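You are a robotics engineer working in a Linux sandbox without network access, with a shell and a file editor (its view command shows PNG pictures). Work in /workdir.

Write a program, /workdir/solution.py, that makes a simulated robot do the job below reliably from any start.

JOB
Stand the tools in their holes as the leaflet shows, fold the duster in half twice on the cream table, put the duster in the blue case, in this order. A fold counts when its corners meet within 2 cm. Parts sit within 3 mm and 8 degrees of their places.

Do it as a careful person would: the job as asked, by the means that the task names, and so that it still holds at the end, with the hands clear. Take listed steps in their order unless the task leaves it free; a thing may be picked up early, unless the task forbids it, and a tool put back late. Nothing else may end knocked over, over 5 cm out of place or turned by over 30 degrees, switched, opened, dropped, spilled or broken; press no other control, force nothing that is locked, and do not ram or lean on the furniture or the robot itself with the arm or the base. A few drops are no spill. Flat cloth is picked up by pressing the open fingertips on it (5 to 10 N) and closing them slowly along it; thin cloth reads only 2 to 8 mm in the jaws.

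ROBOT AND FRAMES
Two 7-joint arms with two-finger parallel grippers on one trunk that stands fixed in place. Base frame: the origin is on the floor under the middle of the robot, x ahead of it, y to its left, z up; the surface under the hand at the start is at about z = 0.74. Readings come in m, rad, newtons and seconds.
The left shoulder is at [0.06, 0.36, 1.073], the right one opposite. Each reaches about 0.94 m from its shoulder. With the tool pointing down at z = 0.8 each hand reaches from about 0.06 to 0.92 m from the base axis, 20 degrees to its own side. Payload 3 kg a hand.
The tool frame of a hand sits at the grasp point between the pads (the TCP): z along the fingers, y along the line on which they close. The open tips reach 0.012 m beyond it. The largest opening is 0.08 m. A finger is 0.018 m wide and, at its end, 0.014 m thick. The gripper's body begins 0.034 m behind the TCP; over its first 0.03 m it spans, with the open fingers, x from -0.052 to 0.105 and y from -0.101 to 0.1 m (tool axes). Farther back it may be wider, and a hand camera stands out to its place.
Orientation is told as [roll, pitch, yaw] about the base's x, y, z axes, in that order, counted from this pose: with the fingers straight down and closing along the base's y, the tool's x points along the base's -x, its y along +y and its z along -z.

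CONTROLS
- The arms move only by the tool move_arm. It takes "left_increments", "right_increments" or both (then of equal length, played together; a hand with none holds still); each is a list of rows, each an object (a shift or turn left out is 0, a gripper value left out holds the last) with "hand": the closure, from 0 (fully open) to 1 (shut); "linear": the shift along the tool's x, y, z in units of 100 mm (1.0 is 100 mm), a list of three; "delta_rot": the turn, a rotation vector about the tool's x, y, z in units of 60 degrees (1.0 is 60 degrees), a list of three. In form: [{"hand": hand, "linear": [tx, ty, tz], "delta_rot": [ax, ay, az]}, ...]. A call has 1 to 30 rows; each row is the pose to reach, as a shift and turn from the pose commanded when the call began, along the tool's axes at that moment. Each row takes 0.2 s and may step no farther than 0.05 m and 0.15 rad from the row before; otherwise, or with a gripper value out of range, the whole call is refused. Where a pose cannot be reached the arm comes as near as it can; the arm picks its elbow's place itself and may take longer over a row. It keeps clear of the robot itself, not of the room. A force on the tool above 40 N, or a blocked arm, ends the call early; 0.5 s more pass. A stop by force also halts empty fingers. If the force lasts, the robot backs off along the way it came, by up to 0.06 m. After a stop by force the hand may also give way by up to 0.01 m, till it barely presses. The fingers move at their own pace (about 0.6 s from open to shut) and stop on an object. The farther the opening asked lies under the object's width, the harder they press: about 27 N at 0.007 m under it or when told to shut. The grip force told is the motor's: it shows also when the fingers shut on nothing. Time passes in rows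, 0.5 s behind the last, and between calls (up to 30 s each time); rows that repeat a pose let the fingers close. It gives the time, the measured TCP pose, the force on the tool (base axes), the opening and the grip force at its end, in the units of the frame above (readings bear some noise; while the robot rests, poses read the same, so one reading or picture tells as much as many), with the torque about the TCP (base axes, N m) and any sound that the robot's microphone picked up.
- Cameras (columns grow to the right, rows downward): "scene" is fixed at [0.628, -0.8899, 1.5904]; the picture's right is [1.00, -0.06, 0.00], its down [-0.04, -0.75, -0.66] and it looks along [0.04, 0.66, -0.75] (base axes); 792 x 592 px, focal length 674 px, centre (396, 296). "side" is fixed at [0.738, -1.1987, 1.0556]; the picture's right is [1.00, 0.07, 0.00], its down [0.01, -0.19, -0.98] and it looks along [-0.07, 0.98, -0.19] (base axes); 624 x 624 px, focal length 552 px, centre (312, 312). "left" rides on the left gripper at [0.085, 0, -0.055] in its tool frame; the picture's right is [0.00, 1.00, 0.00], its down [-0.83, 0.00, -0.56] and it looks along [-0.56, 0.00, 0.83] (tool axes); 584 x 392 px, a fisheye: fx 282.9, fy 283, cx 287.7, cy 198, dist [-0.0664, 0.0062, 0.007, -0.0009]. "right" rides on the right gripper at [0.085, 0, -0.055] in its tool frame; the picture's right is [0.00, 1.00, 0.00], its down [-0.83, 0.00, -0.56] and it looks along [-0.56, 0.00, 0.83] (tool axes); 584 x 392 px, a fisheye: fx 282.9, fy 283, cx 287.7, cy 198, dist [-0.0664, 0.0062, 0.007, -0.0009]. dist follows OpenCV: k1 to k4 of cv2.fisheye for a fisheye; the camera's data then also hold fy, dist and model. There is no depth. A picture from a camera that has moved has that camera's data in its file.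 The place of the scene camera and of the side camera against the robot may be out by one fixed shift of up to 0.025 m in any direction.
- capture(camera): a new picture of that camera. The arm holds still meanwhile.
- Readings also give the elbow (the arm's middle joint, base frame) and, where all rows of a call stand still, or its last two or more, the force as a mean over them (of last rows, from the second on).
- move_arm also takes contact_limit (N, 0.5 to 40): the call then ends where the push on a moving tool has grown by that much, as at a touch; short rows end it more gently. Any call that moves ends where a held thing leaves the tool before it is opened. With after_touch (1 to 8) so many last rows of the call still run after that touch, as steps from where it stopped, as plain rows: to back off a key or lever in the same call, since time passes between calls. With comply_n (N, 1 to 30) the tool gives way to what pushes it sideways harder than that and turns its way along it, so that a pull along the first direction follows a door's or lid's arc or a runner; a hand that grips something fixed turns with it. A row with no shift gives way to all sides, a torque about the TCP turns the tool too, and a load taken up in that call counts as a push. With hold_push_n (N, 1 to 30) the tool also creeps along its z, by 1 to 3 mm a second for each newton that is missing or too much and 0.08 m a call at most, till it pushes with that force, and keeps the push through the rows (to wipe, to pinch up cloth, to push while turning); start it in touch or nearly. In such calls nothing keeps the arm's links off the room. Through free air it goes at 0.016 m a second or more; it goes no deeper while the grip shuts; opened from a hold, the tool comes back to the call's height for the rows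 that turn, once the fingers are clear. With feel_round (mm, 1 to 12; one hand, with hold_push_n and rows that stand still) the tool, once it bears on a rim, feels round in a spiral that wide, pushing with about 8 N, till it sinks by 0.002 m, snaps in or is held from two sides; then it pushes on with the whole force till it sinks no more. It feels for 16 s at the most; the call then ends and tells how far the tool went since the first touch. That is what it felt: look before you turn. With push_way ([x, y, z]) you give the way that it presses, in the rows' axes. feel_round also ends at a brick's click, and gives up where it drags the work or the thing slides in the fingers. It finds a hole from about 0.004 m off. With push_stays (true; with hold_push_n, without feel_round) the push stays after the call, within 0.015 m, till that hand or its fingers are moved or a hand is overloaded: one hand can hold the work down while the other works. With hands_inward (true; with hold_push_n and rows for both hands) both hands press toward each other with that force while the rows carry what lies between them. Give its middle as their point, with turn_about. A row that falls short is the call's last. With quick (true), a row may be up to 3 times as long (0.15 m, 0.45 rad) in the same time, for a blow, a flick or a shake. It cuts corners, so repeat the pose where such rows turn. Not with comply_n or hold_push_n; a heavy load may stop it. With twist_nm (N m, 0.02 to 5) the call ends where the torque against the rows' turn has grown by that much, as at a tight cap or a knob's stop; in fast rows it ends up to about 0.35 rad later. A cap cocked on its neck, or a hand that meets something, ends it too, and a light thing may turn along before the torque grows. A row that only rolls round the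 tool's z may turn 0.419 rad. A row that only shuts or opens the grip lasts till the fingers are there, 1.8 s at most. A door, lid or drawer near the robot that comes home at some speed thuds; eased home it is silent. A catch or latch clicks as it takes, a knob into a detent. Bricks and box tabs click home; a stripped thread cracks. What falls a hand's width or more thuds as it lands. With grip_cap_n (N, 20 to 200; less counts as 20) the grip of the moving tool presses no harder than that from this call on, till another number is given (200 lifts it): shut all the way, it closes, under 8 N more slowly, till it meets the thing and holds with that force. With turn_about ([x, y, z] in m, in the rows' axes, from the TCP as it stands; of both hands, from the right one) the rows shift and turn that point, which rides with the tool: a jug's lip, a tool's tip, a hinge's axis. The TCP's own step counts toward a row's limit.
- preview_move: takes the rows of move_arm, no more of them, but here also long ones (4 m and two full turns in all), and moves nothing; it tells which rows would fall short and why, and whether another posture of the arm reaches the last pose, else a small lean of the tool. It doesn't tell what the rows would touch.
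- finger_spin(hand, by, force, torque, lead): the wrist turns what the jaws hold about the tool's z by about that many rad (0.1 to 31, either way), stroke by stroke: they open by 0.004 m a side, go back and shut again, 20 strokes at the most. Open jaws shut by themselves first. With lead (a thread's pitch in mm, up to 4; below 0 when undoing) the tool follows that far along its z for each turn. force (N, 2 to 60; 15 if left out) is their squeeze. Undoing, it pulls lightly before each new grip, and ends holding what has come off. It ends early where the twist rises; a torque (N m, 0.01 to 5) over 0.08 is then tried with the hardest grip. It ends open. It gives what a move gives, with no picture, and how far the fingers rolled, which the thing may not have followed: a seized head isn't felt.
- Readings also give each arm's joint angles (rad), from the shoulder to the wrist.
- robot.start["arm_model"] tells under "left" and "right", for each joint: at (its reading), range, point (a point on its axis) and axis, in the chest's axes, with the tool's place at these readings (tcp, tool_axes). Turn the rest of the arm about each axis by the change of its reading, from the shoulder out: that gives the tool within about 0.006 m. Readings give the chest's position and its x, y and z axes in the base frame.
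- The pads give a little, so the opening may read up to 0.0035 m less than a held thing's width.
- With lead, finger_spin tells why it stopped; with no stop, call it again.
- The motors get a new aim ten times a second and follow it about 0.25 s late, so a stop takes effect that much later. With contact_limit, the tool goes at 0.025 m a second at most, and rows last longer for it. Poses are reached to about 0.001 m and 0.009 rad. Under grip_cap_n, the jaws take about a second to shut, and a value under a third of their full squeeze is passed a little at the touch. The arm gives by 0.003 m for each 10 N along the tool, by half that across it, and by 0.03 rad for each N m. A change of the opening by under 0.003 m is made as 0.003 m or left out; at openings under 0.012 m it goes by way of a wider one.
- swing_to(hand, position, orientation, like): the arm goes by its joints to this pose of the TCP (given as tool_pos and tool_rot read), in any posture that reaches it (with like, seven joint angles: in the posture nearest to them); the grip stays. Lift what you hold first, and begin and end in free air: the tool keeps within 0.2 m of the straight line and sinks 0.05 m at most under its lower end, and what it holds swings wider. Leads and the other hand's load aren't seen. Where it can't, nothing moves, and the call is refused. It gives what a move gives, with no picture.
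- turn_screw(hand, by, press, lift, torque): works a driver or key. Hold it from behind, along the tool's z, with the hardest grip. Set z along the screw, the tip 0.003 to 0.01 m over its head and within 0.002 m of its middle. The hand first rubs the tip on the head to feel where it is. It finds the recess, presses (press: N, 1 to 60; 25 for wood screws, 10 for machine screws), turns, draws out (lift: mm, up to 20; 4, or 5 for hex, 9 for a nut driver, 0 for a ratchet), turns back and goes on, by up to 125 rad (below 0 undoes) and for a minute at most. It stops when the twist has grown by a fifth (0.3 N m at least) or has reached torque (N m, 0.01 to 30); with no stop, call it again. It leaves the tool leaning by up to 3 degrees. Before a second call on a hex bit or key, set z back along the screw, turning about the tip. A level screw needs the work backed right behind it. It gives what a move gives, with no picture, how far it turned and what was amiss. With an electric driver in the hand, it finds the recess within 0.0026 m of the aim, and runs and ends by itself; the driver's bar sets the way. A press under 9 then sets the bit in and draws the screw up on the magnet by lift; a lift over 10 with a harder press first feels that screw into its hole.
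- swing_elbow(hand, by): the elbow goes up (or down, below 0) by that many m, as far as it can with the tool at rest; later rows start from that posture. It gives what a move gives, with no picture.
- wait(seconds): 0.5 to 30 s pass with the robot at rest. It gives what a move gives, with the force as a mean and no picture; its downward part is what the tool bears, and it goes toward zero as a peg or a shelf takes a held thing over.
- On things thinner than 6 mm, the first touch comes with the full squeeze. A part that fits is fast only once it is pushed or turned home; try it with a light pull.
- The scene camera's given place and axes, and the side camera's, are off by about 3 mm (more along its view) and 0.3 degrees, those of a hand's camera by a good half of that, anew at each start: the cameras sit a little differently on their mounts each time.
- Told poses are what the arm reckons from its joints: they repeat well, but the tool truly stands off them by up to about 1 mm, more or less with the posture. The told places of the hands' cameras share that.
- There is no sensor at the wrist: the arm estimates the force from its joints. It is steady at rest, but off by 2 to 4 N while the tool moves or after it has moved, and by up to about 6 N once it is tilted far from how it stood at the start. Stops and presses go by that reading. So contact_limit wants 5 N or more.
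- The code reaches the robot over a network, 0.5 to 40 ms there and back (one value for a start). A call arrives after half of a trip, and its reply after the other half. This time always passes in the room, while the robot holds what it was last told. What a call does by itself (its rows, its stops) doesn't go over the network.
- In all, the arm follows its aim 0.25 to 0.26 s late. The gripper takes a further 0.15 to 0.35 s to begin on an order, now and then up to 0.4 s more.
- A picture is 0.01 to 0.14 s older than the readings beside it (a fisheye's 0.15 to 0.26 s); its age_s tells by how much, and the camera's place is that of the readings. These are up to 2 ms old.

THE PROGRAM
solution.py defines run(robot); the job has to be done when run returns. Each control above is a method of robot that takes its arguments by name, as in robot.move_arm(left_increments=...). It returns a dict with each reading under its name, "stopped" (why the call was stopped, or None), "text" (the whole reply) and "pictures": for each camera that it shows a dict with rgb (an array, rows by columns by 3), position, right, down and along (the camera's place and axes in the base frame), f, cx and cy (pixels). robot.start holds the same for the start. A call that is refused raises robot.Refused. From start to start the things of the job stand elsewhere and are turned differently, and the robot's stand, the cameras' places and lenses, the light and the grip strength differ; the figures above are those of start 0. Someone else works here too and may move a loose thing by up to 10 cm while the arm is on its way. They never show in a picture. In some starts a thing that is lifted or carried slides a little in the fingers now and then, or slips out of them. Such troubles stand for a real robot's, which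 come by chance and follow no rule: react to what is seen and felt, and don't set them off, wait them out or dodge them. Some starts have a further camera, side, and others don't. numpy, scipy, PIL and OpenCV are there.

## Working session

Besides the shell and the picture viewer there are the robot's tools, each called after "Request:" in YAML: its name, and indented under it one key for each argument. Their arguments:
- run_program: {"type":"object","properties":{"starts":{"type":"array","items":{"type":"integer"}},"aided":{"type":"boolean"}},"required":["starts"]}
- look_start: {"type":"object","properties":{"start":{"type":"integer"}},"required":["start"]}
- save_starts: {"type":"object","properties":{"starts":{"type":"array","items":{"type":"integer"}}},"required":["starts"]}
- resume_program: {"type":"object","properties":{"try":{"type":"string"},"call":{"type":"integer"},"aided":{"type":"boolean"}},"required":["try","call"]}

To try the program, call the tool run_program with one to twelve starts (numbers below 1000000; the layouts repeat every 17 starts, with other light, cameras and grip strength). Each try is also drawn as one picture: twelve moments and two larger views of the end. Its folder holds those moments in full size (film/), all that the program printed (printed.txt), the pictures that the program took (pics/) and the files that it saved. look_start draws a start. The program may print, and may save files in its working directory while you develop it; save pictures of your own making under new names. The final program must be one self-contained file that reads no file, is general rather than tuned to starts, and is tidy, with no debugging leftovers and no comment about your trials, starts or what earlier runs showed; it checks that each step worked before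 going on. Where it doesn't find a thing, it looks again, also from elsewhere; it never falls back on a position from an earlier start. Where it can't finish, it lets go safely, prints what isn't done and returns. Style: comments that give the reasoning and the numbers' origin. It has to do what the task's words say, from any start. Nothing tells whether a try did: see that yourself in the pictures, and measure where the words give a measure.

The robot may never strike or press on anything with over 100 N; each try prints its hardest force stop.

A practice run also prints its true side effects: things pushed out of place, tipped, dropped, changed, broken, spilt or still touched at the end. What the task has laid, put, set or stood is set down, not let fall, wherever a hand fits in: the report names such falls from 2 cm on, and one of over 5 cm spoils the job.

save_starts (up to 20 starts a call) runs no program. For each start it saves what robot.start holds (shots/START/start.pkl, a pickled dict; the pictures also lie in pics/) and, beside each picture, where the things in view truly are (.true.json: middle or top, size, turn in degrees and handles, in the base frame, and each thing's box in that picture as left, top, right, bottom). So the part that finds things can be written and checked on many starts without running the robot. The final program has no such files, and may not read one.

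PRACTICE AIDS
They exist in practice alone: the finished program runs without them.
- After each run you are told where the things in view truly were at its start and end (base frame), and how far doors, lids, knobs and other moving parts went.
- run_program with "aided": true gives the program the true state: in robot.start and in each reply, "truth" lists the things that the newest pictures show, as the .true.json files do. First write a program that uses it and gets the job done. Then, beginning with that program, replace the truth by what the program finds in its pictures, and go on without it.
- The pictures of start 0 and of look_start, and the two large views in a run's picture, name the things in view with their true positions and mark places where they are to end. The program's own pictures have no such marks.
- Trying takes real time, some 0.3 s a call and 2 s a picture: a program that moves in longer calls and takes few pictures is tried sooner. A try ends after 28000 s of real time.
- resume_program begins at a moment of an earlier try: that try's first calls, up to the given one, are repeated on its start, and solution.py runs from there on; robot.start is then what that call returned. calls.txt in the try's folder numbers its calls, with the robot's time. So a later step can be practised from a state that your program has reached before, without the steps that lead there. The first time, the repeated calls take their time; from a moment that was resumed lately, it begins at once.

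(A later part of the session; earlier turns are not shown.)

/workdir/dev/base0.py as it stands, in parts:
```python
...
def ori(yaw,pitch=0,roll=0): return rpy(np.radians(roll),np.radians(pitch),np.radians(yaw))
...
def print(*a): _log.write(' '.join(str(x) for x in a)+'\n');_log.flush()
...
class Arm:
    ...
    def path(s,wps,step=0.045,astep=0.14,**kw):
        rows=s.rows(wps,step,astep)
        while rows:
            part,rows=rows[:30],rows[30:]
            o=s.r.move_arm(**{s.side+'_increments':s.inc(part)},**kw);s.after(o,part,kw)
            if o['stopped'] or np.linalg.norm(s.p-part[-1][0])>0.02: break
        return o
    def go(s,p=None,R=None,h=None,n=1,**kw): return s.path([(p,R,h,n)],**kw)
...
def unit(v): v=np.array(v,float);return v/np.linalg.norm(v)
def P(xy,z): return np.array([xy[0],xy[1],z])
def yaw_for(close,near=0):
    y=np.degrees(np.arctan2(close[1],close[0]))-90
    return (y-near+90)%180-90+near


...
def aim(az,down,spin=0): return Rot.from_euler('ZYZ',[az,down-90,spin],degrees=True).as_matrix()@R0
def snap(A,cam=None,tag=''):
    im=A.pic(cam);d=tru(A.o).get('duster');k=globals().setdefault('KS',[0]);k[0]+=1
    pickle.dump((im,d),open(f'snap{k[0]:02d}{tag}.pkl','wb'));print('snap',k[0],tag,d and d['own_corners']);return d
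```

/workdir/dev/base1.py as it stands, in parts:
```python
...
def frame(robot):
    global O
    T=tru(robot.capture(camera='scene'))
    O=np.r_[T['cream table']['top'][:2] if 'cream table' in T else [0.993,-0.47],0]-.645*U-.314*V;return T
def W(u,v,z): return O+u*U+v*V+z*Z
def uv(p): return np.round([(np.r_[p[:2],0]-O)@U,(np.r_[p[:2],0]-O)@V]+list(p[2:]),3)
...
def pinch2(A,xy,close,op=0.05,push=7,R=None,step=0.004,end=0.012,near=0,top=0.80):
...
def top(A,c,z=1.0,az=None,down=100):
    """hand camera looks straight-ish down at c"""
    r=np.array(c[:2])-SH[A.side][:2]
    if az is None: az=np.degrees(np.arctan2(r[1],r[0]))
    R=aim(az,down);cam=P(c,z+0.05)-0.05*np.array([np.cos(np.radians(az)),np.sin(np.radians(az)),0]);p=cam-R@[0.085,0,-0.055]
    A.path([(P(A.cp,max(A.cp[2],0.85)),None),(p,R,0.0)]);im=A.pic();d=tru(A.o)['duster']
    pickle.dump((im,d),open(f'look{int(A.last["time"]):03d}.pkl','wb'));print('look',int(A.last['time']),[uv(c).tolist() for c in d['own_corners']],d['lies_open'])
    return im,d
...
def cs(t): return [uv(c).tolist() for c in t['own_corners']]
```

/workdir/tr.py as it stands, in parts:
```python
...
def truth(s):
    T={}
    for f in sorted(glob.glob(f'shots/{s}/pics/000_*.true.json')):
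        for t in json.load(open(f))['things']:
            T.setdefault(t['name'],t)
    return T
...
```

View /workdir/v/a.png

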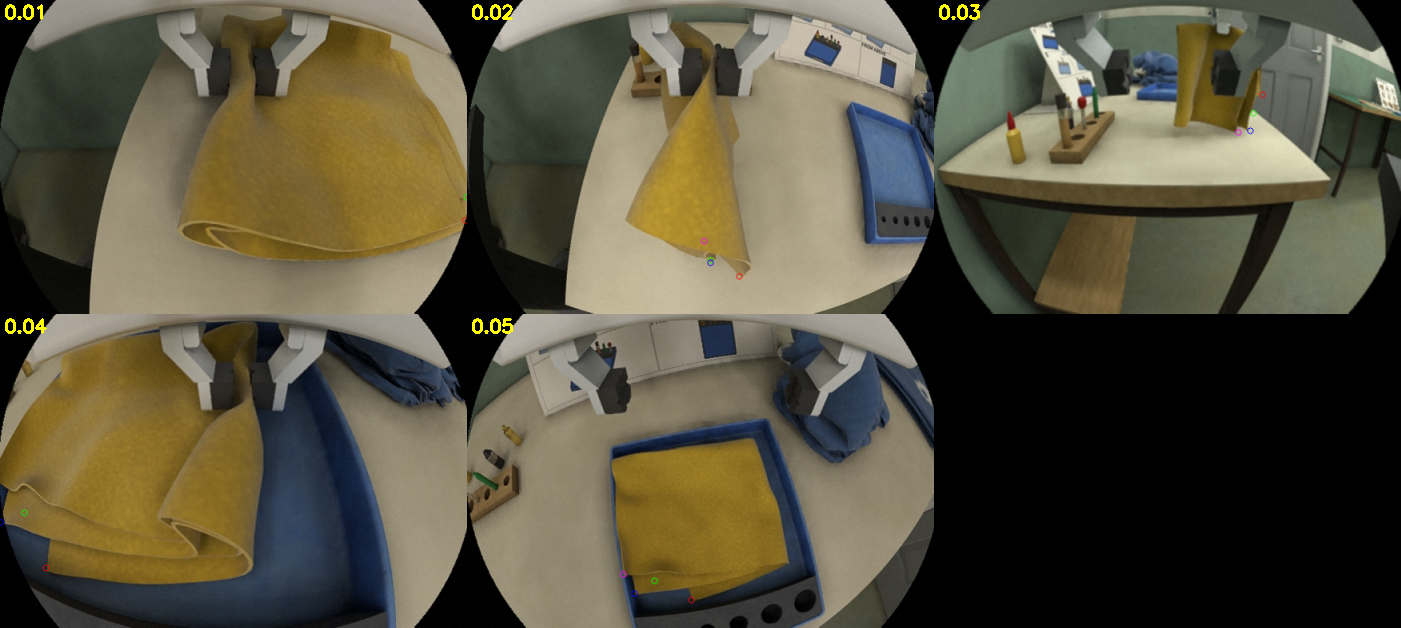

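View /workdir/start0/pics/000_scene.png

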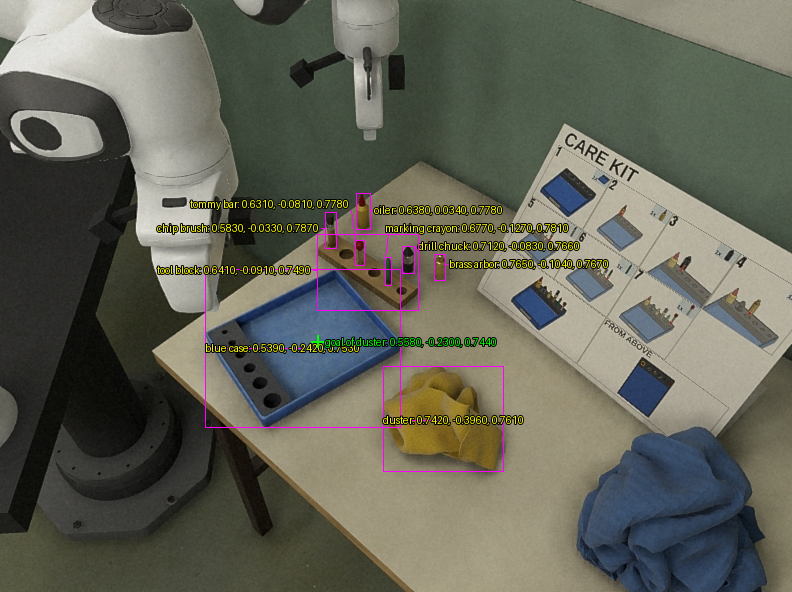

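```bash
cd /workdir; cat ik.py geo.py tr.py snaps.py looks.py; cat dev/e3.py
```

```text
import numpy as np,pickle
from scipy.spatial.transform import Rotation as Rot
AM=pickle.load(open('/workdir/shots/0/start.pkl','rb'))['arm_model']
CH=np.array([0,0,1.0729])
def fk(side,q):
    m=AM[side];R=np.eye(3);t=np.zeros(3);pts=[];ax=[]
    for i in range(7):
        p=np.array(m['point'][i]);a=np.array(m['axis'][i]);pts.append(R@p+t+CH);ax.append(R@a)
        Q=Rot.from_rotvec(a*(q[i]-m['at'][i])).as_matrix();t=t+R@(p-Q@p);R=R@Q
    return R@np.array(m['tcp'])+t+CH,R@np.array(m['tool_axes']).T,np.array(pts),np.array(ax)
def ik(side,p,R,q,it=30):
    q=np.array(q,float);rg=np.array(AM[side]['range']);mid=rg.mean(1);hw=(rg[:,1]-rg[:,0])/2
    for _ in range(it):
        p0,R0,pts,ax=fk(side,q);e=np.r_[p-p0,0.3*Rot.from_matrix(R@R0.T).as_rotvec()]
        J=np.vstack([np.cross(ax,p0-pts).T,0.3*ax.T]);Jp=J.T@np.linalg.inv(J@J.T+1e-4*np.eye(6))
        g=-0.05*((q-mid)/hw)**7
        q=np.clip(q+np.clip(Jp@e+(np.eye(7)-Jp@J)@g,-.2,.2),rg[:,0],rg[:,1])
    p0,R0,pts,ax=fk(side,q)
    return q,np.linalg.norm(p-p0),np.degrees(np.linalg.norm(Rot.from_matrix(R@R0.T).as_rotvec())),pts
def follow(side,wps,q=None):
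    q=np.array(AM[side]['at'] if q is None else q)
    for p1,R1 in wps:
        p,R,_,_=fk(side,q);rv=Rot.from_matrix(R.T@R1).as_rotvec();p1=np.array(p1)
        for s in np.linspace(0,1,16)[1:]: q,e,a,pts=ik(side,p+(p1-p)*s,R@Rot.from_rotvec(rv*s).as_matrix(),q,6 if s<1 else 30)
        print(side,np.round(p1,2),'err %.3f %.1f'%(e,a),np.round(q,2),'elbow',np.round(pts[3],2),'wrist',np.round(pts[5],2))
    return q
def aim(az,down,spin=0):
    return Rot.from_euler('ZYZ',[az,down-90,spin],degrees=True).as_matrix()@np.diag([-1.,1,-1])
import numpy as np,cv2
def project(c,P):
    P=np.asarray(P,float); d=P-np.asarray(c['position'])
    x=d@np.asarray(c['right']);y=d@np.asarray(c['down']);z=d@np.asarray(c['along'])
    if c.get('model')=='fisheye':
        r=np.hypot(x,y)+1e-12;t=np.arctan2(r,z);k=c['dist'];t2=t*t
        td=t*(1+t2*(k[0]+t2*(k[1]+t2*(k[2]+t2*k[3]))))
        return np.stack([c['cx']+c['f']*td*x/r,c['cy']+c['fy']*td*y/r],-1)
    z=np.maximum(z,1e-6)
    return np.stack([c['cx']+c['f']*x/z,c['cy']+c['f']*y/z],-1)
def ortho(c,z,x0,x1,y0,y1,res):
    xs=np.arange(x1,x0,-res);ys=np.arange(y1,y0,-res)
    X,Y=np.meshgrid(xs,ys,indexing='ij')
    uv=project(c,np.stack([X,Y,np.full_like(X,z)],-1)).astype(np.float32)
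    return cv2.remap(c['rgb'],uv[...,0],uv[...,1],cv2.INTER_LINEAR)
import json,glob,pickle,numpy as np
def truth(s):
    T={}
    for f in sorted(glob.glob(f'shots/{s}/pics/000_*.true.json')):
        for t in json.load(open(f))['things']:
            T.setdefault(t['name'],t)
    return T
def start(s): return pickle.load(open(f'shots/{s}/start.pkl','rb'))
import sys,glob,pickle,os
from geo import *;from mont import mont
from looks import lastruns
cols=int(sys.argv[1]);sc=float(sys.argv[2]);crop=eval(sys.argv[3]);ims=[];lab=[]
for d in (sys.argv[4:] or lastruns(0)):
    for f in (sorted(glob.glob(d+'/snap*.pkl')) if os.path.isdir(d) else [d]):
        im,t=pickle.load(open(f,'rb'));o=im['rgb'][...,::-1].copy()
        if t:
            for k,p in enumerate(project(im,t['own_corners'])): cv2.circle(o,(int(p[0]),int(p[1])),4,[(0,0,255),(0,255,0),(255,0,0),(255,0,255)][k],1)
        if o.shape[0]!=392: o=cv2.resize(o,(int(392*o.shape[1]/o.shape[0]),392))
        elif crop: o=o[crop[1]:crop[3],crop[0]:crop[2]]
        if im['down'][2]>0.3: o=o[::-1,::-1]
        ims.append(o.copy());lab.append(f.split('start')[1].split('/')[0]+'.'+os.path.basename(f)[4:-4])
mont(ims,cols,sc,'v/a.png',lab)
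import sys,glob,pickle,os
from geo import *;from mont import mont
def lastruns(n): 
    r=sorted(glob.glob('runs/*'),key=lambda f:(int(f.split('/')[1].split('_')[0]),f));k=r[-1].split('_')[0]
    return [f for f in r if f.startswith(k+'_')] if n==0 else r[-n:]
if __name__=='__main__':
    cols=int(sys.argv[1]);res=float(sys.argv[2]);ims=[];lab=[]
    for d in (sys.argv[3:] or lastruns(0)):
        fs=sorted(glob.glob(d+'/**/look*.pkl',recursive=True))
        for f in fs:
            im,t=pickle.load(open(f,'rb'));c=t['centre'];H=0.22
            o=ortho(im,0.743,c[0]-H,c[0]+H,c[1]-H,c[1]+H,res)[...,::-1].copy()
            for k,p in enumerate(t['own_corners']):
                q=im['position']+(np.array(p)-im['position'])*(0.743-im['position'][2])/(p[2]-im['position'][2])
                cv2.circle(o,(int((c[1]+H-q[1])/res),int((c[0]+H-q[0])/res)),3,[(0,0,255),(0,255,0),(255,0,0),(255,0,255)][k],-1)
            ims.append(o);lab.append(d.split('start')[1]+'.'+os.path.basename(f)[4:6]+' %.2f'%t['lies_open'])
    mont(ims,cols,1,'v/a.png',lab)
def run(robot):
    T=frame(robot)
    A=Arm(robot,'right');L=Arm(robot,'left')
    i=handover(robot,A,L,T);RA=aim(-45,90);RL=aim(-45,80)
    slide(A,T)
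    for att in range(3):
        A.go(W(0.4,-0.05,1.0),aim(0,90))
        L.path([(W(0.1,0.18,1.2),aim(-45,60)),(W(0.27,0.14,1.17),aim(-45,42))]);robot.wait(seconds=1)
        L.path([(W(0.27,0.14,1.11),None),(W(-0.1,0.2,0.82),aim(-45,80))],step=0.025)
        im,d=top(A,W(0.2,0.1,0),1.0,az=45)
        a=L.p[:2];g=cloth_pts(im,W(0.1,0.14,0));r=np.linalg.norm(g-a,axis=1);tip=g[np.argmax(r)];ax=unit(tip-a);g=g[(r>0.25)]
        off=(g-a)@rot2(ax,90);p=g[np.argmax(abs(off))];n=rot2(unit(p-a),90)*-np.sign(off[np.argmax(abs(off))])
        print('P',uv(p),'off',off.min(),off.max(),'s',np.linalg.norm(p-tip),pinch2(A,p+0.0*n,n,0.06,near=-45))
        for k in range(2):
            d0=np.linalg.norm(A.p-L.p)-0.03
            two(A,L,0.02,0.12,1.13,d0,RA,RL);d=taut(A,L,d0)
            two(A,L,0.01,0.0,1.02,d,RA,RL);two(A,L,0.01,0.265,0.775,d,RA,RL,step=0.025)
            A.path([(None,None,0.3,2),(P(A.cp,0.86),None)])
            im,t=top(A,W(0.2,0.1,0),1.05,az=45);C=np.array(t['own_corners'])
            i=np.argmin(np.linalg.norm(C-L.p,axis=1));s=[(i+1)%4,(i+3)%4];j=min(s,key=lambda j:C[j]@V)
            if np.linalg.norm(C[s[0]]-C[s[1]])<0.05 or t['lies_open']>0.85 or k==1: break
            b,ang=bisect(im,C[j]);print('D',uv(C[j]),ang,pinch2(A,C[j][:2]+0.012*b,rot2(b,90),0.06,near=0))
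        if t['lies_open']>0.8: break
    else: return
    L.path([(None,None,0.3,2),(P(L.cp,0.9),None)]);im,t=top(A,W(0.2,0.1,0),1.05,az=45);C=np.array(t['own_corners'])
    f=sorted(range(4),key=lambda j:C[j]@V);jl,jr=sorted(f[:2],key=lambda j:C[j]@U);kl,kr=sorted(f[2:],key=lambda j:C[j]@U)
    print('MARK',A.last['time'])
    A.go(W(0.3,0.0,0.9),RA)
    for H,j,sg in((L,jl,1),(A,jr,-1)):
        print('pinch',pinch2(H,(C[j]+sg*0.012*U-0.003*V)[:2],V[:2],0.06,R=aim(-45,90)))
    d=np.linalg.norm(A.p-L.p);u0=uv(L.p)[0];RL=RA
    two(A,L,u0,0.12,0.95,d,RA,RL);two(A,L,0.02,0.15,1.06,d,RA,RL);t=snap(L);C=np.array(t['own_corners']);print('grip',np.round(L.R.T@(C[jl]-L.p),3),np.round(A.R.T@(C[jr]-A.p),3),[uv(c).tolist() for c in C])
    two(A,L,0.02,0.19,1.01,d,RA,RL,step=0.02);two(A,L,0.02,0.02,0.875,d,RA,RL,step=0.02);t=snap(L);snap(A);C=np.array(t['own_corners']);print([uv(c).tolist() for c in C])
    v=(uv(C[kl])[1]+uv(C[kr])[1])/2;u0=(uv(C[kl])[0]+uv(C[kr])[0]-d)/2
    two(A,L,u0,v-0.06,0.82,d,RA,RL,step=0.02);two(A,L,u0,v-0.025,0.765,d,RA,RL,step=0.01);snap(L);snap(A)
    both(A,[(None,None,0.3,3),(P(A.cp,0.86),None,None,4)],L,[(None,None,0.3,3),(P(L.cp,0.86),None,None,4)]);snap(L);snap(A)
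    L.go(W(-0.1,0.3,1.0));im,t=top(A,W(0.17,0.1,0),1.0,az=45);C=np.array(t['own_corners']);print('FOLD',np.round(C[jl]-C[kl],3),np.round(C[jr]-C[kr],3))
```

```bash
cd /workdir; cat > dev/e6.py <<'E'
def run(robot):
    T=frame(robot)
    A=Arm(robot,'right');L=Arm(robot,'left');print(A.q,L.q);print(T['duster'],cs(T['duster']))
    C=np.array(T['duster']['own_corners']);c=C.mean(0);b=unit(V-U);R=aim(90,90)
    print('pinch',pinch2(A,(c+0.024*b)[:2],None,0.08,R=R,push=6));t=snap(A);print(cs(t))
    g=A.cp.copy()
    A.path([(P(g+0.02*b,0.81),None),(P(g+0.10*b,0.90),None),(P(g+0.11*b,0.96),None)],step=0.02);t=snap(A);print(cs(t),A.w)
    L.go(W(-0.15,0.2,0.88),aim(-50,50));snap(L)
    c=np.array(T['blue case']['centre']);ci=np.array(T['blue case inside']['top']);s=unit(np.r_[(c-ci)[:2],0]);t=np.cross(Z,s);t*=np.sign(t@U)
    d=unit(t+s);print(uv(ci),s,t);R=aim(np.degrees(np.arctan2(-d[1],-d[0])),90)
    A.path([(P(ci-0.11*d,0.96),R),(P(ci-0.11*d,0.935),None)],step=0.03);snap(A)
    A.path([(P(ci-0.06*d,0.90),None),(P(ci+0.01*d,0.85),None),(P(ci+0.06*d,0.795),None)],step=0.012);t=snap(A);print(cs(t),A.w)
    A.path([(None,None,0.5,4),(P(A.cp,0.86),None,None,4)]);im,t=top(A,ci,0.93,az=20);snap(A);print(t['corners'],ci)
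E
cat dev/base0.py dev/base1.py dev/e6.py > solution.py
```

```text
(no output)
```

Request:
resume_program:
  try: "018_start0"
  call: 86
  aided: true

```text
start 0: the program ran to its end; ended at 216 s after 17 calls; force stops 0; side effects: none; picture: runs/020_start0/film.png
truly, at the start (base frame, m): blue case middle [0.539, -0.242, 0.753], turned 122.0 degrees; oiler middle [0.638, 0.034, 0.778], turned -115.0 degrees; drill chuck middle [0.712, -0.083, 0.766], turned 164.0 degrees; brass arbor middle [0.765, -0.104, 0.767], turned 131.0 degrees; chip brush middle [0.583, -0.033, 0.787], turned -45.0 degrees; marking crayon middle [0.677, -0.127, 0.781], turned -45.0 degrees; tommy bar middle [0.631, -0.081, 0.778], turned -45.0 degrees; duster middle [0.742, -0.396, 0.761], its own corners [[0.752, -0.294, 0.741], [0.797, -0.377, 0.741], [0.753, -0.467, 0.789], [0.679, -0.347, 0.75]], 22% lying open; cream table top [0.993, -0.47, 0.74], turned -45.0 degrees; blue case inside top [0.558, -0.23, 0.744], turned 122.0 degrees; tool block middle [0.641, -0.091, 0.749], turned -45.0 degrees
truly, at the end (base frame, m): blue case middle [0.755, -0.459, 0.753], turned 122.0 degrees; oiler middle [0.638, 0.034, 0.778], turned -115.0 degrees; drill chuck middle [0.712, -0.083, 0.766], turned 164.0 degrees; brass arbor middle [0.765, -0.104, 0.767], turned 131.0 degrees; chip brush middle [0.583, -0.033, 0.787], turned -45.0 degrees; marking crayon middle [0.677, -0.127, 0.781], turned -45.0 degrees; tommy bar middle [0.631, -0.081, 0.778], turned -45.0 degrees; duster middle [0.784, -0.423, 0.765], its own corners [[0.734, -0.529, 0.756], [0.749, -0.535, 0.749], [0.753, -0.538, 0.746], [0.738, -0.326, 0.741]], 24% lying open; cream table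 top [0.993, -0.47, 0.74], turned -45.0 degrees; blue case inside top [0.775, -0.447, 0.744], turned 122.0 degrees; blue work t-shirt middle [1.004, -0.569, 0.784], its own corners (two of the hem, then the upper outer ends) [[0.944, -0.64, 0.743], [0.999, -0.549, 0.742], [1.034, -0.714, 0.752], [0.914, -0.575, 0.741]], the middle of its top edge [1.103, -0.515, 0.745], 12% lying open; leaflet middle [1.028, -0.249, 0.873], turned -53.0 degrees; tool block middle [0.641, -0.091, 0.749], turned -45.0 degrees
```

```bash
cd /workdir; cat runs/020*/log.txt; python snaps.py 3 0.8 None
```

```text
[-1.384, -1.218, 1.538, 2.199, 1.098, 1.454, -1.171] [-1.288, 0.833, 1.785, 2.395, -0.466, 1.236, -1.436]
{'name': 'duster', 'centre': [0.479, -0.234, 0.746], 'corners': [[0.379, -0.231, 0.744], [0.467, -0.335, 0.744], [0.579, -0.235, 0.741], [0.483, -0.127, 0.745]], 'top_z': 0.771, 'own_corners': [[0.469, -0.33, 0.753], [0.484, -0.332, 0.741], [0.467, -0.335, 0.744], [0.488, -0.332, 0.741]], 'lies_open': 0.26} [[0.175, 0.042, 0.753], [0.188, 0.052, 0.741], [0.178, 0.038, 0.744], [0.19, 0.054, 0.741]]
pinch (np.float64(0.7545), 0.0794, 0.0051)
snap 1  [[0.471, -0.327, 0.777], [0.475, -0.323, 0.774], [0.477, -0.332, 0.766], [0.494, -0.327, 0.741]]
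[[0.175, 0.046, 0.777], [0.175, 0.052, 0.774], [0.183, 0.047, 0.766], [0.191, 0.062, 0.741]]
snap 2  [[0.473, -0.216, 0.981], [0.475, -0.213, 0.977], [0.475, -0.222, 0.969], [0.472, -0.225, 0.741]]
[[0.098, 0.126, 0.981], [0.097, 0.129, 0.977], [0.103, 0.123, 0.969], [0.103, 0.119, 0.741]] 0.0051
[203.1] left n=11 p=[0.4207 0.1523 0.9992] err=[ 70.5 140.8 119.2] aerr=87.44 w=0.0397 F=[-1.1  0.7  0.3] stop=stopped in row 2 (left hand): the arm was blocked (forearm on something outside); the comm
snap 3  [[0.473, -0.216, 0.981], [0.475, -0.213, 0.977], [0.476, -0.222, 0.969], [0.471, -0.224, 0.741]]
[0.475 0.176 0.744] [-0.85749293 -0.51449576  0.        ] [ 0.51449576 -0.85749293  0.        ]
snap 4  [[0.792, -0.357, 0.956], [0.795, -0.355, 0.952], [0.793, -0.364, 0.945], [0.74, -0.331, 0.741]]
snap 5  [[0.749, -0.522, 0.816], [0.753, -0.519, 0.813], [0.752, -0.529, 0.805], [0.738, -0.326, 0.741]]
[[0.509, 0.105, 0.816], [0.51, 0.11, 0.813], [0.516, 0.102, 0.805], [0.363, 0.236, 0.741]] 0.0051
look 216 [[0.504, 0.089, 0.756], [0.518, 0.096, 0.749], [0.523, 0.096, 0.746], [0.363, 0.236, 0.741]] 0.24
snap 6  [[0.734, -0.529, 0.756], [0.749, -0.535, 0.749], [0.753, -0.538, 0.746], [0.738, -0.326, 0.741]]
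[[0.753, -0.304, 0.75], [0.734, -0.529, 0.756], [0.81, -0.507, 0.749], [0.84, -0.36, 0.777]] [ 0.775 -0.447  0.744]
```

View /workdir/v/a.png

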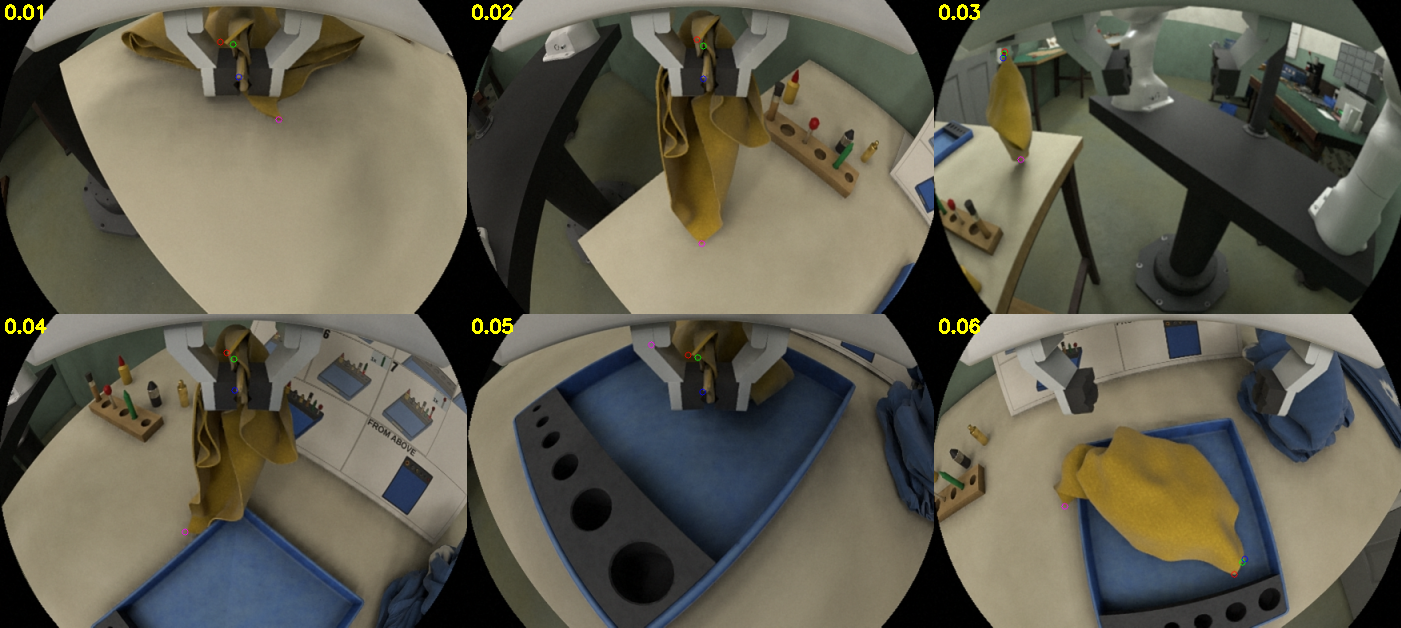

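```bash
cd /workdir; cat runs/019*/log.txt; cat runs/018*/log.txt | tail -20
```

```text
[-1.384, -1.218, 1.538, 2.199, 1.098, 1.454, -1.171] [-1.288, 0.833, 1.785, 2.395, -0.466, 1.236, -1.436]
{'name': 'duster', 'centre': [0.479, -0.234, 0.746], 'corners': [[0.379, -0.231, 0.744], [0.467, -0.335, 0.744], [0.579, -0.235, 0.741], [0.483, -0.127, 0.745]], 'top_z': 0.771, 'own_corners': [[0.469, -0.33, 0.753], [0.484, -0.332, 0.741], [0.467, -0.335, 0.744], [0.488, -0.332, 0.741]], 'lies_open': 0.26}
[[0.042 0.049 0.744]
 [0.042 0.196 0.745]
 [0.178 0.038 0.744]
 [0.186 0.187 0.741]]
pinch (np.float64(0.7561), 0.0694, 0.0105)
snap 1  [[0.449, -0.309, 0.753], [0.474, -0.317, 0.746], [0.466, -0.334, 0.744], [0.488, -0.332, 0.741]]
snap 2  [[0.47, -0.329, 0.806], [0.468, -0.303, 0.778], [0.469, -0.302, 0.748], [0.482, -0.281, 0.741]]
[[0.175, 0.044, 0.806], [0.156, 0.061, 0.778], [0.156, 0.062, 0.748], [0.15, 0.086, 0.741]] 0.0065
snap 3  [[0.463, -0.324, 0.806], [0.462, -0.292, 0.778], [0.464, -0.29, 0.747], [0.482, -0.28, 0.741]]
snap 4  [[0.685, -0.464, 0.746], [0.688, -0.421, 0.745], [0.666, -0.407, 0.748], [0.684, -0.396, 0.768]]
[[0.423, 0.1, 0.746], [0.395, 0.133, 0.745], [0.369, 0.127, 0.748], [0.374, 0.148, 0.768]] 0.0078
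look 215 [[0.423, 0.1, 0.746], [0.396, 0.133, 0.745], [0.371, 0.127, 0.748], [0.375, 0.149, 0.767]] 0.3
snap 5  [[0.685, -0.464, 0.746], [0.689, -0.422, 0.745], [0.667, -0.408, 0.748], [0.685, -0.396, 0.767]]
[[0.667, -0.408, 0.748], [0.75, -0.544, 0.749], [0.875, -0.468, 0.759], [0.792, -0.329, 0.768]] [ 0.775 -0.447  0.744]
[[-0.012, 0.04, 0.741], [-0.02, 0.277, 0.865], [0.267, 0.278, 0.853], [0.282, 0.06, 0.741]]
snap 2  [[0.335, -0.197, 0.741], [0.343, -0.189, 0.746], [0.537, -0.4, 0.746], [0.558, -0.393, 0.741]]
FOLD [0.008 0.008 0.005] [-0.021 -0.007  0.005] [[-0.013, 0.042, 0.741], [-0.013, 0.053, 0.746], [0.273, 0.041, 0.746], [0.283, 0.061, 0.741]]
MARK 157.0
[163.5] right n=6 p=[ 0.3454 -0.2606  0.8753] err=[ 58.9 -62.9  26.8] aerr=26.56 w=0.0718 F=[ 2.3  0.4 -0.9] stop=None
[163.5] left n=6 p=[ 0.4818 -0.0014  0.8723] err=[44.7 45.6 23.8] aerr=22.87 w=0.0724 F=[ 0.3 -1.  -0.5] stop=None
[-0.546, -1.449, 2.382, 2.677, 2.25, 0.347, -1.1] [-0.298, 1.344, 0.956, 1.958, -2.436, 0.223, -0.126]
snap 3  [[0.335, -0.197, 0.741], [0.343, -0.189, 0.746], [0.537, -0.4, 0.746], [0.558, -0.393, 0.741]]
grip 0.0081 0.01 [-7.   9.7 -0.4] [-8.2 10.  -0.9]
snap 4  [[0.275, -0.139, 0.763], [0.279, -0.127, 0.77], [0.467, -0.332, 0.745], [0.488, -0.332, 0.741]]
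[[-0.097, 0.04, 0.763], [-0.102, 0.052, 0.77], [0.175, 0.04, 0.745], [0.19, 0.054, 0.741]]
snap 5  [[0.377, -0.24, 0.865], [0.385, -0.233, 0.873], [0.467, -0.332, 0.745], [0.488, -0.332, 0.741]]
snap 6  [[0.459, -0.321, 0.766], [0.468, -0.315, 0.773], [0.468, -0.335, 0.743], [0.488, -0.332, 0.741]]
[[0.162, 0.042, 0.766], [0.164, 0.052, 0.773], [0.178, 0.038, 0.743], [0.19, 0.054, 0.741]]
[-1.662, -1.075, 1.904, 2.59, 1.927, 1.232, -1.951] [0.426, 1.491, 0.976, 0.731, -0.63, 1.307, -1.405]
[183.2] right n=10 p=[ 0.4855 -0.3246  0.7931] err=[ 42.6  15.3 -66.9] aerr=0.32 w=0.0394 F=[ 1.3 -0.2 -1.9] stop=None
[183.2] left n=10 p=[ 0.557  -0.2377  0.7838] err=[-22.4 -34.2 -76.2] aerr=0.13 w=0.0397 F=[-0.8 -0.6 -1. ] stop=None
look 188 [[0.175, 0.042, 0.753], [0.188, 0.052, 0.741], [0.178, 0.038, 0.744], [0.19, 0.054, 0.741]] 0.26
snap 7  [[0.469, -0.33, 0.753], [0.484, -0.332, 0.741], [0.467, -0.335, 0.744], [0.488, -0.332, 0.741]]
FOLD2 [[0.175, 0.042, 0.753], [0.188, 0.052, 0.741], [0.178, 0.038, 0.744], [0.19, 0.054, 0.741]] MARK 188.3
```

```bash
cd /workdir; cat > dev/e6.py <<'E'
def hd(th): return np.cos(th)*U+np.sin(th)*V
def run(robot):
    T=frame(robot)
    A=Arm(robot,'right');L=Arm(robot,'left');print(cs(T['duster']))
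    Q=np.array([uv(c) for c in T['duster']['corners']]);Q=Q[np.argsort(Q[:,0])];n=Q[:2].mean(0)
    op=0.05;h=1-op/0.08;g=W(n[0]+0.035-op/2,n[1],0);R=aim(45,90)
    A.path([(P(g,0.80),R,h),(P(g,0.775),None,h,2)]);A.go(P(g,0.745),contact_limit=6);print('z',A.p[2]);g=A.cp.copy();way=[0,0,1]
    A.path([(None,None,h,2)]+[(g+U*(op-x)/2,None,1-x/0.08) for x in np.linspace(op,0.014,10)[1:]]+[(None,None,1,3)],hold_push_n=7,push_way=way);print('w',A.w,A.p[2])
    t=snap(A);print(cs(t))
    g=P(A.cp,0.775);r=0.09;k=0.04;piv=g+r*U;wp=[(g,None)]
    for th in np.linspace(np.pi,0,25)[1:]:
        piv=piv+hd(th)*k*np.pi/24;wp.append((piv+r*hd(th),aim(45+np.degrees(th-np.pi),90)))
    A.path(wp[:13]);t=snap(A);print(cs(t),A.w);A.path(wp[13:]);t=snap(A);print(cs(t),A.w)
    c=np.array(T['blue case']['centre']);ci=np.array(T['blue case inside']['top']);s=unit(np.r_[(c-ci)[:2],0]);t=np.cross(Z,s);t*=np.sign(t@U)
    R=ori(yaw_for(t,-135));print(uv(A.p),uv(ci))
    A.path([(P(ci-0.13*t,0.81),R),(P(ci-0.07*t,0.815),None)],step=0.012);d=snap(A);print(cs(d),A.w)
    A.path([(P(ci-0.0*t,0.80),None),(P(ci+0.03*t,0.78),None),(P(ci+0.045*t,0.762),None)],step=0.01);d=snap(A);print(cs(d),A.w)
    A.path([(A.cp+0.008*t,None,0.6,4),(P(A.cp+0.008*t,0.86),None,None,4)]);im,d=top(A,ci,0.93,az=-20);snap(A);print(d['corners'],ci)
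E
cat dev/base0.py dev/base1.py dev/e6.py > solution.py
```

```text
(no output)
```

Request:
resume_program:
  try: "018_start0"
  call: 86
  aided: true

```text
start 0: the program ran to its end; ended at 220 s after 17 calls; force stops 0; side effects: none; picture: runs/021_start0/film.png
truly, at the start (base frame, m): blue case middle [0.539, -0.242, 0.753], turned 122.0 degrees; oiler middle [0.638, 0.034, 0.778], turned -115.0 degrees; drill chuck middle [0.712, -0.083, 0.766], turned 164.0 degrees; brass arbor middle [0.765, -0.104, 0.767], turned 131.0 degrees; chip brush middle [0.583, -0.033, 0.787], turned -45.0 degrees; marking crayon middle [0.677, -0.127, 0.781], turned -45.0 degrees; tommy bar middle [0.631, -0.081, 0.778], turned -45.0 degrees; duster middle [0.742, -0.396, 0.761], its own corners [[0.752, -0.294, 0.741], [0.797, -0.377, 0.741], [0.753, -0.467, 0.789], [0.679, -0.347, 0.75]], 22% lying open; cream table top [0.993, -0.47, 0.74], turned -45.0 degrees; blue case inside top [0.558, -0.23, 0.744], turned 122.0 degrees; tool block middle [0.641, -0.091, 0.749], turned -45.0 degrees
truly, at the end (base frame, m): blue case middle [0.755, -0.46, 0.753], turned 122.0 degrees; oiler middle [0.638, 0.034, 0.778], turned -115.0 degrees; drill chuck middle [0.712, -0.083, 0.766], turned 164.0 degrees; brass arbor middle [0.765, -0.104, 0.767], turned 131.0 degrees; chip brush middle [0.69, -0.187, 0.786], turned -56.0 degrees; marking crayon middle [0.775, -0.285, 0.781], turned -57.0 degrees; tommy bar middle [0.738, -0.232, 0.778], turned -57.0 degrees; duster middle [0.778, -0.441, 0.749], its own corners [[0.817, -0.354, 0.755], [0.794, -0.348, 0.747], [0.808, -0.344, 0.749], [0.784, -0.337, 0.745]], 27% lying open; cream table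 top [0.993, -0.47, 0.74], turned -45.0 degrees; blue case inside top [0.775, -0.447, 0.744], turned 122.0 degrees; blue work t-shirt middle [1.004, -0.569, 0.784], its own corners (two of the hem, then the upper outer ends) [[0.944, -0.64, 0.743], [0.999, -0.549, 0.742], [1.034, -0.714, 0.752], [0.914, -0.575, 0.741]], the middle of its top edge [1.103, -0.515, 0.745], 12% lying open; tool block middle [0.739, -0.243, 0.749], turned -56.0 degrees; leaflet middle [1.028, -0.249, 0.873], turned -53.0 degrees
```

```bash
cd /workdir; cat $(ls -d runs/* | tail -1)/log.txt; python snaps.py 3 0.8 None
```

```text
[[0.175, 0.042, 0.753], [0.188, 0.052, 0.741], [0.178, 0.038, 0.744], [0.19, 0.054, 0.741]]
z 0.7559
w 0.0065 0.7555
snap 1  [[0.467, -0.327, 0.753], [0.484, -0.332, 0.741], [0.467, -0.335, 0.743], [0.488, -0.332, 0.741]]
[[0.172, 0.043, 0.753], [0.188, 0.052, 0.741], [0.178, 0.038, 0.743], [0.19, 0.054, 0.741]]
snap 2  [[0.455, -0.162, 0.752], [0.451, -0.181, 0.741], [0.442, -0.166, 0.743], [0.446, -0.19, 0.741]]
[[0.047, 0.151, 0.752], [0.057, 0.135, 0.741], [0.04, 0.139, 0.743], [0.06, 0.125, 0.741]] 0.0043
snap 3  [[0.615, -0.146, 0.752], [0.596, -0.143, 0.741], [0.61, -0.135, 0.742], [0.586, -0.138, 0.741]]
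[[0.149, 0.276, 0.752], [0.133, 0.265, 0.741], [0.137, 0.28, 0.742], [0.122, 0.261, 0.741]] 0.0041
[0.255 0.202 0.772] [0.475 0.176 0.744]
snap 4  [[0.748, -0.268, 0.774], [0.729, -0.262, 0.762], [0.742, -0.258, 0.766], [0.717, -0.256, 0.758]]
[[0.329, 0.284, 0.774], [0.311, 0.274, 0.762], [0.318, 0.286, 0.766], [0.299, 0.27, 0.758]] 0.0041
snap 5  [[0.816, -0.355, 0.756], [0.793, -0.346, 0.747], [0.807, -0.342, 0.75], [0.783, -0.335, 0.745]]
[[0.439, 0.27, 0.756], [0.416, 0.26, 0.747], [0.423, 0.273, 0.75], [0.401, 0.261, 0.745]] 0.0041
look 219 [[0.439, 0.272, 0.755], [0.418, 0.26, 0.747], [0.425, 0.272, 0.749], [0.403, 0.26, 0.745]] 0.27
snap 6  [[0.817, -0.354, 0.755], [0.794, -0.348, 0.747], [0.808, -0.344, 0.749], [0.784, -0.337, 0.745]]
[[0.676, -0.415, 0.746], [0.751, -0.54, 0.745], [0.871, -0.468, 0.757], [0.784, -0.337, 0.745]] [ 0.775 -0.447  0.744]
```

View /workdir/v/a.png

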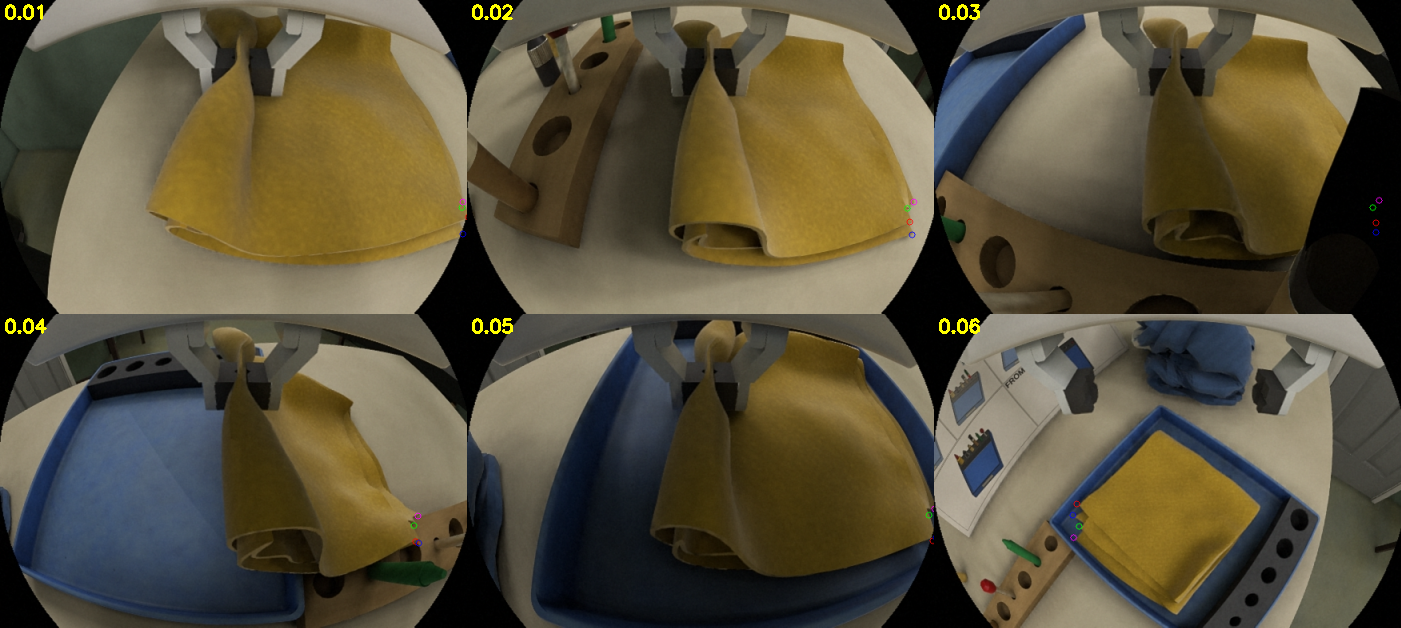

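```bash
cd /workdir
cat > lay.py <<'E'
from tr import *
U=np.array([1,-1,0])/2**.5;V=np.array([1,1,0])/2**.5
SH={'R':np.array([.06,-.36]),'L':np.array([.06,.36])}
for s in range(17):
    T=truth(s);g=lambda n:np.array(T[n].get('centre',T[n].get('top')))
    O=g('cream table')-.645*U-.314*V;uv=lambda p:'%.2f,%.2f'%((p-O)@U,(p-O)@V)
    st=g('blue case')-g('blue case inside');a=np.degrees(np.arctan2(st@V,st@U));h=g('blue case')+st/np.linalg.norm(st[:2])*0.096
    o=f"{s} O={O[0]:.2f},{O[1]:.2f} case {uv(g('blue case'))} strip@{a:.0f} R{np.linalg.norm(h[:2]-SH['R']):.2f} L{np.linalg.norm(h[:2]-SH['L']):.2f} blk {uv(g('tool block'))} {T['tool block']['turn_deg']+45 if 'turn_deg' in T['tool block'] else ''} |"
    for n in('oiler','drill chuck','brass arbor','chip brush','marking crayon','tommy bar'):
        if n in T:o+=f" {np.linalg.norm(g(n)[:2]-SH['R']):.2f}/{np.linalg.norm(g(n)[:2]-SH['L']):.2f}"
        else:o+=' -'
    if 'blue work t-shirt' in T:
        c=np.array(T['blue work t-shirt']['corners']);o+=' shirt u>%.2f'%((c-O)@U).min()
    print(o)
print(T['tool block'],T['oiler'],T['leaflet'] if 'leaflet' in T else '')
E
python lay.py
```

```text
0 O=0.31,-0.24 case 0.16,0.15 strip@-103 R0.40 L0.76 blk 0.13,0.33  | 0.70/0.66 0.71/0.79 0.75/0.84 0.62/0.65 0.66/0.79 0.64/0.72
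1 O=0.31,-0.17 case 0.19,0.17 strip@-12 R0.57 L0.83 blk 0.13,0.33  | 0.73/0.69 0.75/0.76 0.75/0.65 0.66/0.61 0.69/0.74 0.67/0.68
2 O=0.28,-0.20 case 0.22,0.15 strip@-160 R0.42 L0.69 blk 0.15,0.36  | 0.66/0.60 0.72/0.79 0.78/0.63 0.63/0.63 0.68/0.76 0.66/0.70
3 O=0.21,-0.20 case 0.18,0.17 strip@166 R0.42 L0.60 blk 0.16,0.33  | 0.61/0.65 0.55/0.54 0.72/0.57 0.55/0.58 0.58/0.71 0.57/0.65
4 O=0.24,-0.24 case 0.15,0.14 strip@88 R0.49 L0.70 blk 0.11,0.33  | 0.56/0.62 0.64/0.73 0.60/0.75 0.55/0.58 0.59/0.72 0.57/0.65
5 O=0.28,-0.06 case 0.14,0.16 strip@97 R0.63 L0.59 blk 0.13,0.33  | 0.84/0.58 0.71/0.63 0.77/0.70 0.70/0.53 0.71/0.66 0.70/0.60
6 O=0.21,-0.20 case 0.20,0.13 strip@-167 R0.34 L0.64 blk 0.13,0.33  | 0.51/0.56 0.64/0.72 0.52/0.68 0.55/0.55 0.58/0.68 0.56/0.62
7 O=0.31,-0.09 case 0.14,0.12 strip@-2 R0.53 L0.74 blk 0.16,0.37  | 0.65/0.70 0.67/0.58 0.72/0.57 0.75/0.63 0.76/0.75 0.75/0.69
8 O=0.21,-0.20 case 0.19,0.14 strip@-83 R0.33 L0.74 blk 0.14,0.38  | 0.49/0.53 0.53/0.61 0.60/0.71 0.60/0.57 0.63/0.70 0.61/0.64
9 O=0.28,-0.13 case 0.15,0.14 strip@101 R0.57 L0.63 blk 0.13,0.33  | 0.70/0.60 0.74/0.74 0.72/0.65 0.64/0.57 0.67/0.70 0.65/0.64
10 O=0.28,-0.20 case 0.18,0.15 strip@-101 R0.38 L0.73 blk 0.13,0.33  | 0.61/0.64 0.70/0.76 0.66/0.68 0.61/0.60 0.64/0.74 0.62/0.67
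11 O=0.28,-0.06 case 0.14,0.15 strip@85 R0.62 L0.61 blk 0.13,0.33  | 0.79/0.55 0.71/0.63 0.77/0.68 0.70/0.53 0.71/0.66 0.70/0.60
12 O=0.28,-0.20 case 0.22,0.13 strip@162 R0.46 L0.68 blk 0.13,0.33  | 0.67/0.66 0.79/0.63 0.57/0.62 0.61/0.60 0.64/0.74 0.62/0.67
13 O=0.21,-0.20 case 0.18,0.13 strip@-2 R0.43 L0.79 blk 0.15,0.37  | 0.55/0.51 0.52/0.62 0.51/0.58 0.59/0.58 0.62/0.71 0.60/0.65
14 O=0.35,-0.13 case 0.18,0.17 strip@83 R0.67 L0.75 blk 0.13,0.33  | 0.77/0.65 0.77/0.70 0.53/0.60 0.71/0.63 0.73/0.76 0.72/0.69
15 O=0.24,-0.17 case 0.16,0.12 strip@-178 R0.39 L0.58 blk 0.14,0.33  | 0.55/0.62 0.54/0.56 0.57/0.69 0.60/0.57 0.63/0.70 0.61/0.64
16 O=0.21,-0.20 case 0.18,0.16 strip@0 R0.47 L0.79 blk 0.14,0.31  | 0.63/0.70 0.61/0.61 0.70/0.55 0.53/0.56 0.56/0.69 0.54/0.63
{'name': 'tool block', 'centre': [0.527, -0.08, 0.749], 'size': [0.192, 0.048, 0.018], 'yaw': -46.0, 'tilt': 0, 'foot_top_z': [0.74, 0.758], 'box': [139, 70, 251, 196]} {'name': 'oiler', 'centre': [0.617, -0.06, 0.778], 'size': [0.023, 0.023, 0.076], 'yaw': 157.0, 'tilt': 0, 'foot_top_z': [0.74, 0.816], 'box': [197, 186, 219, 227]} 
```

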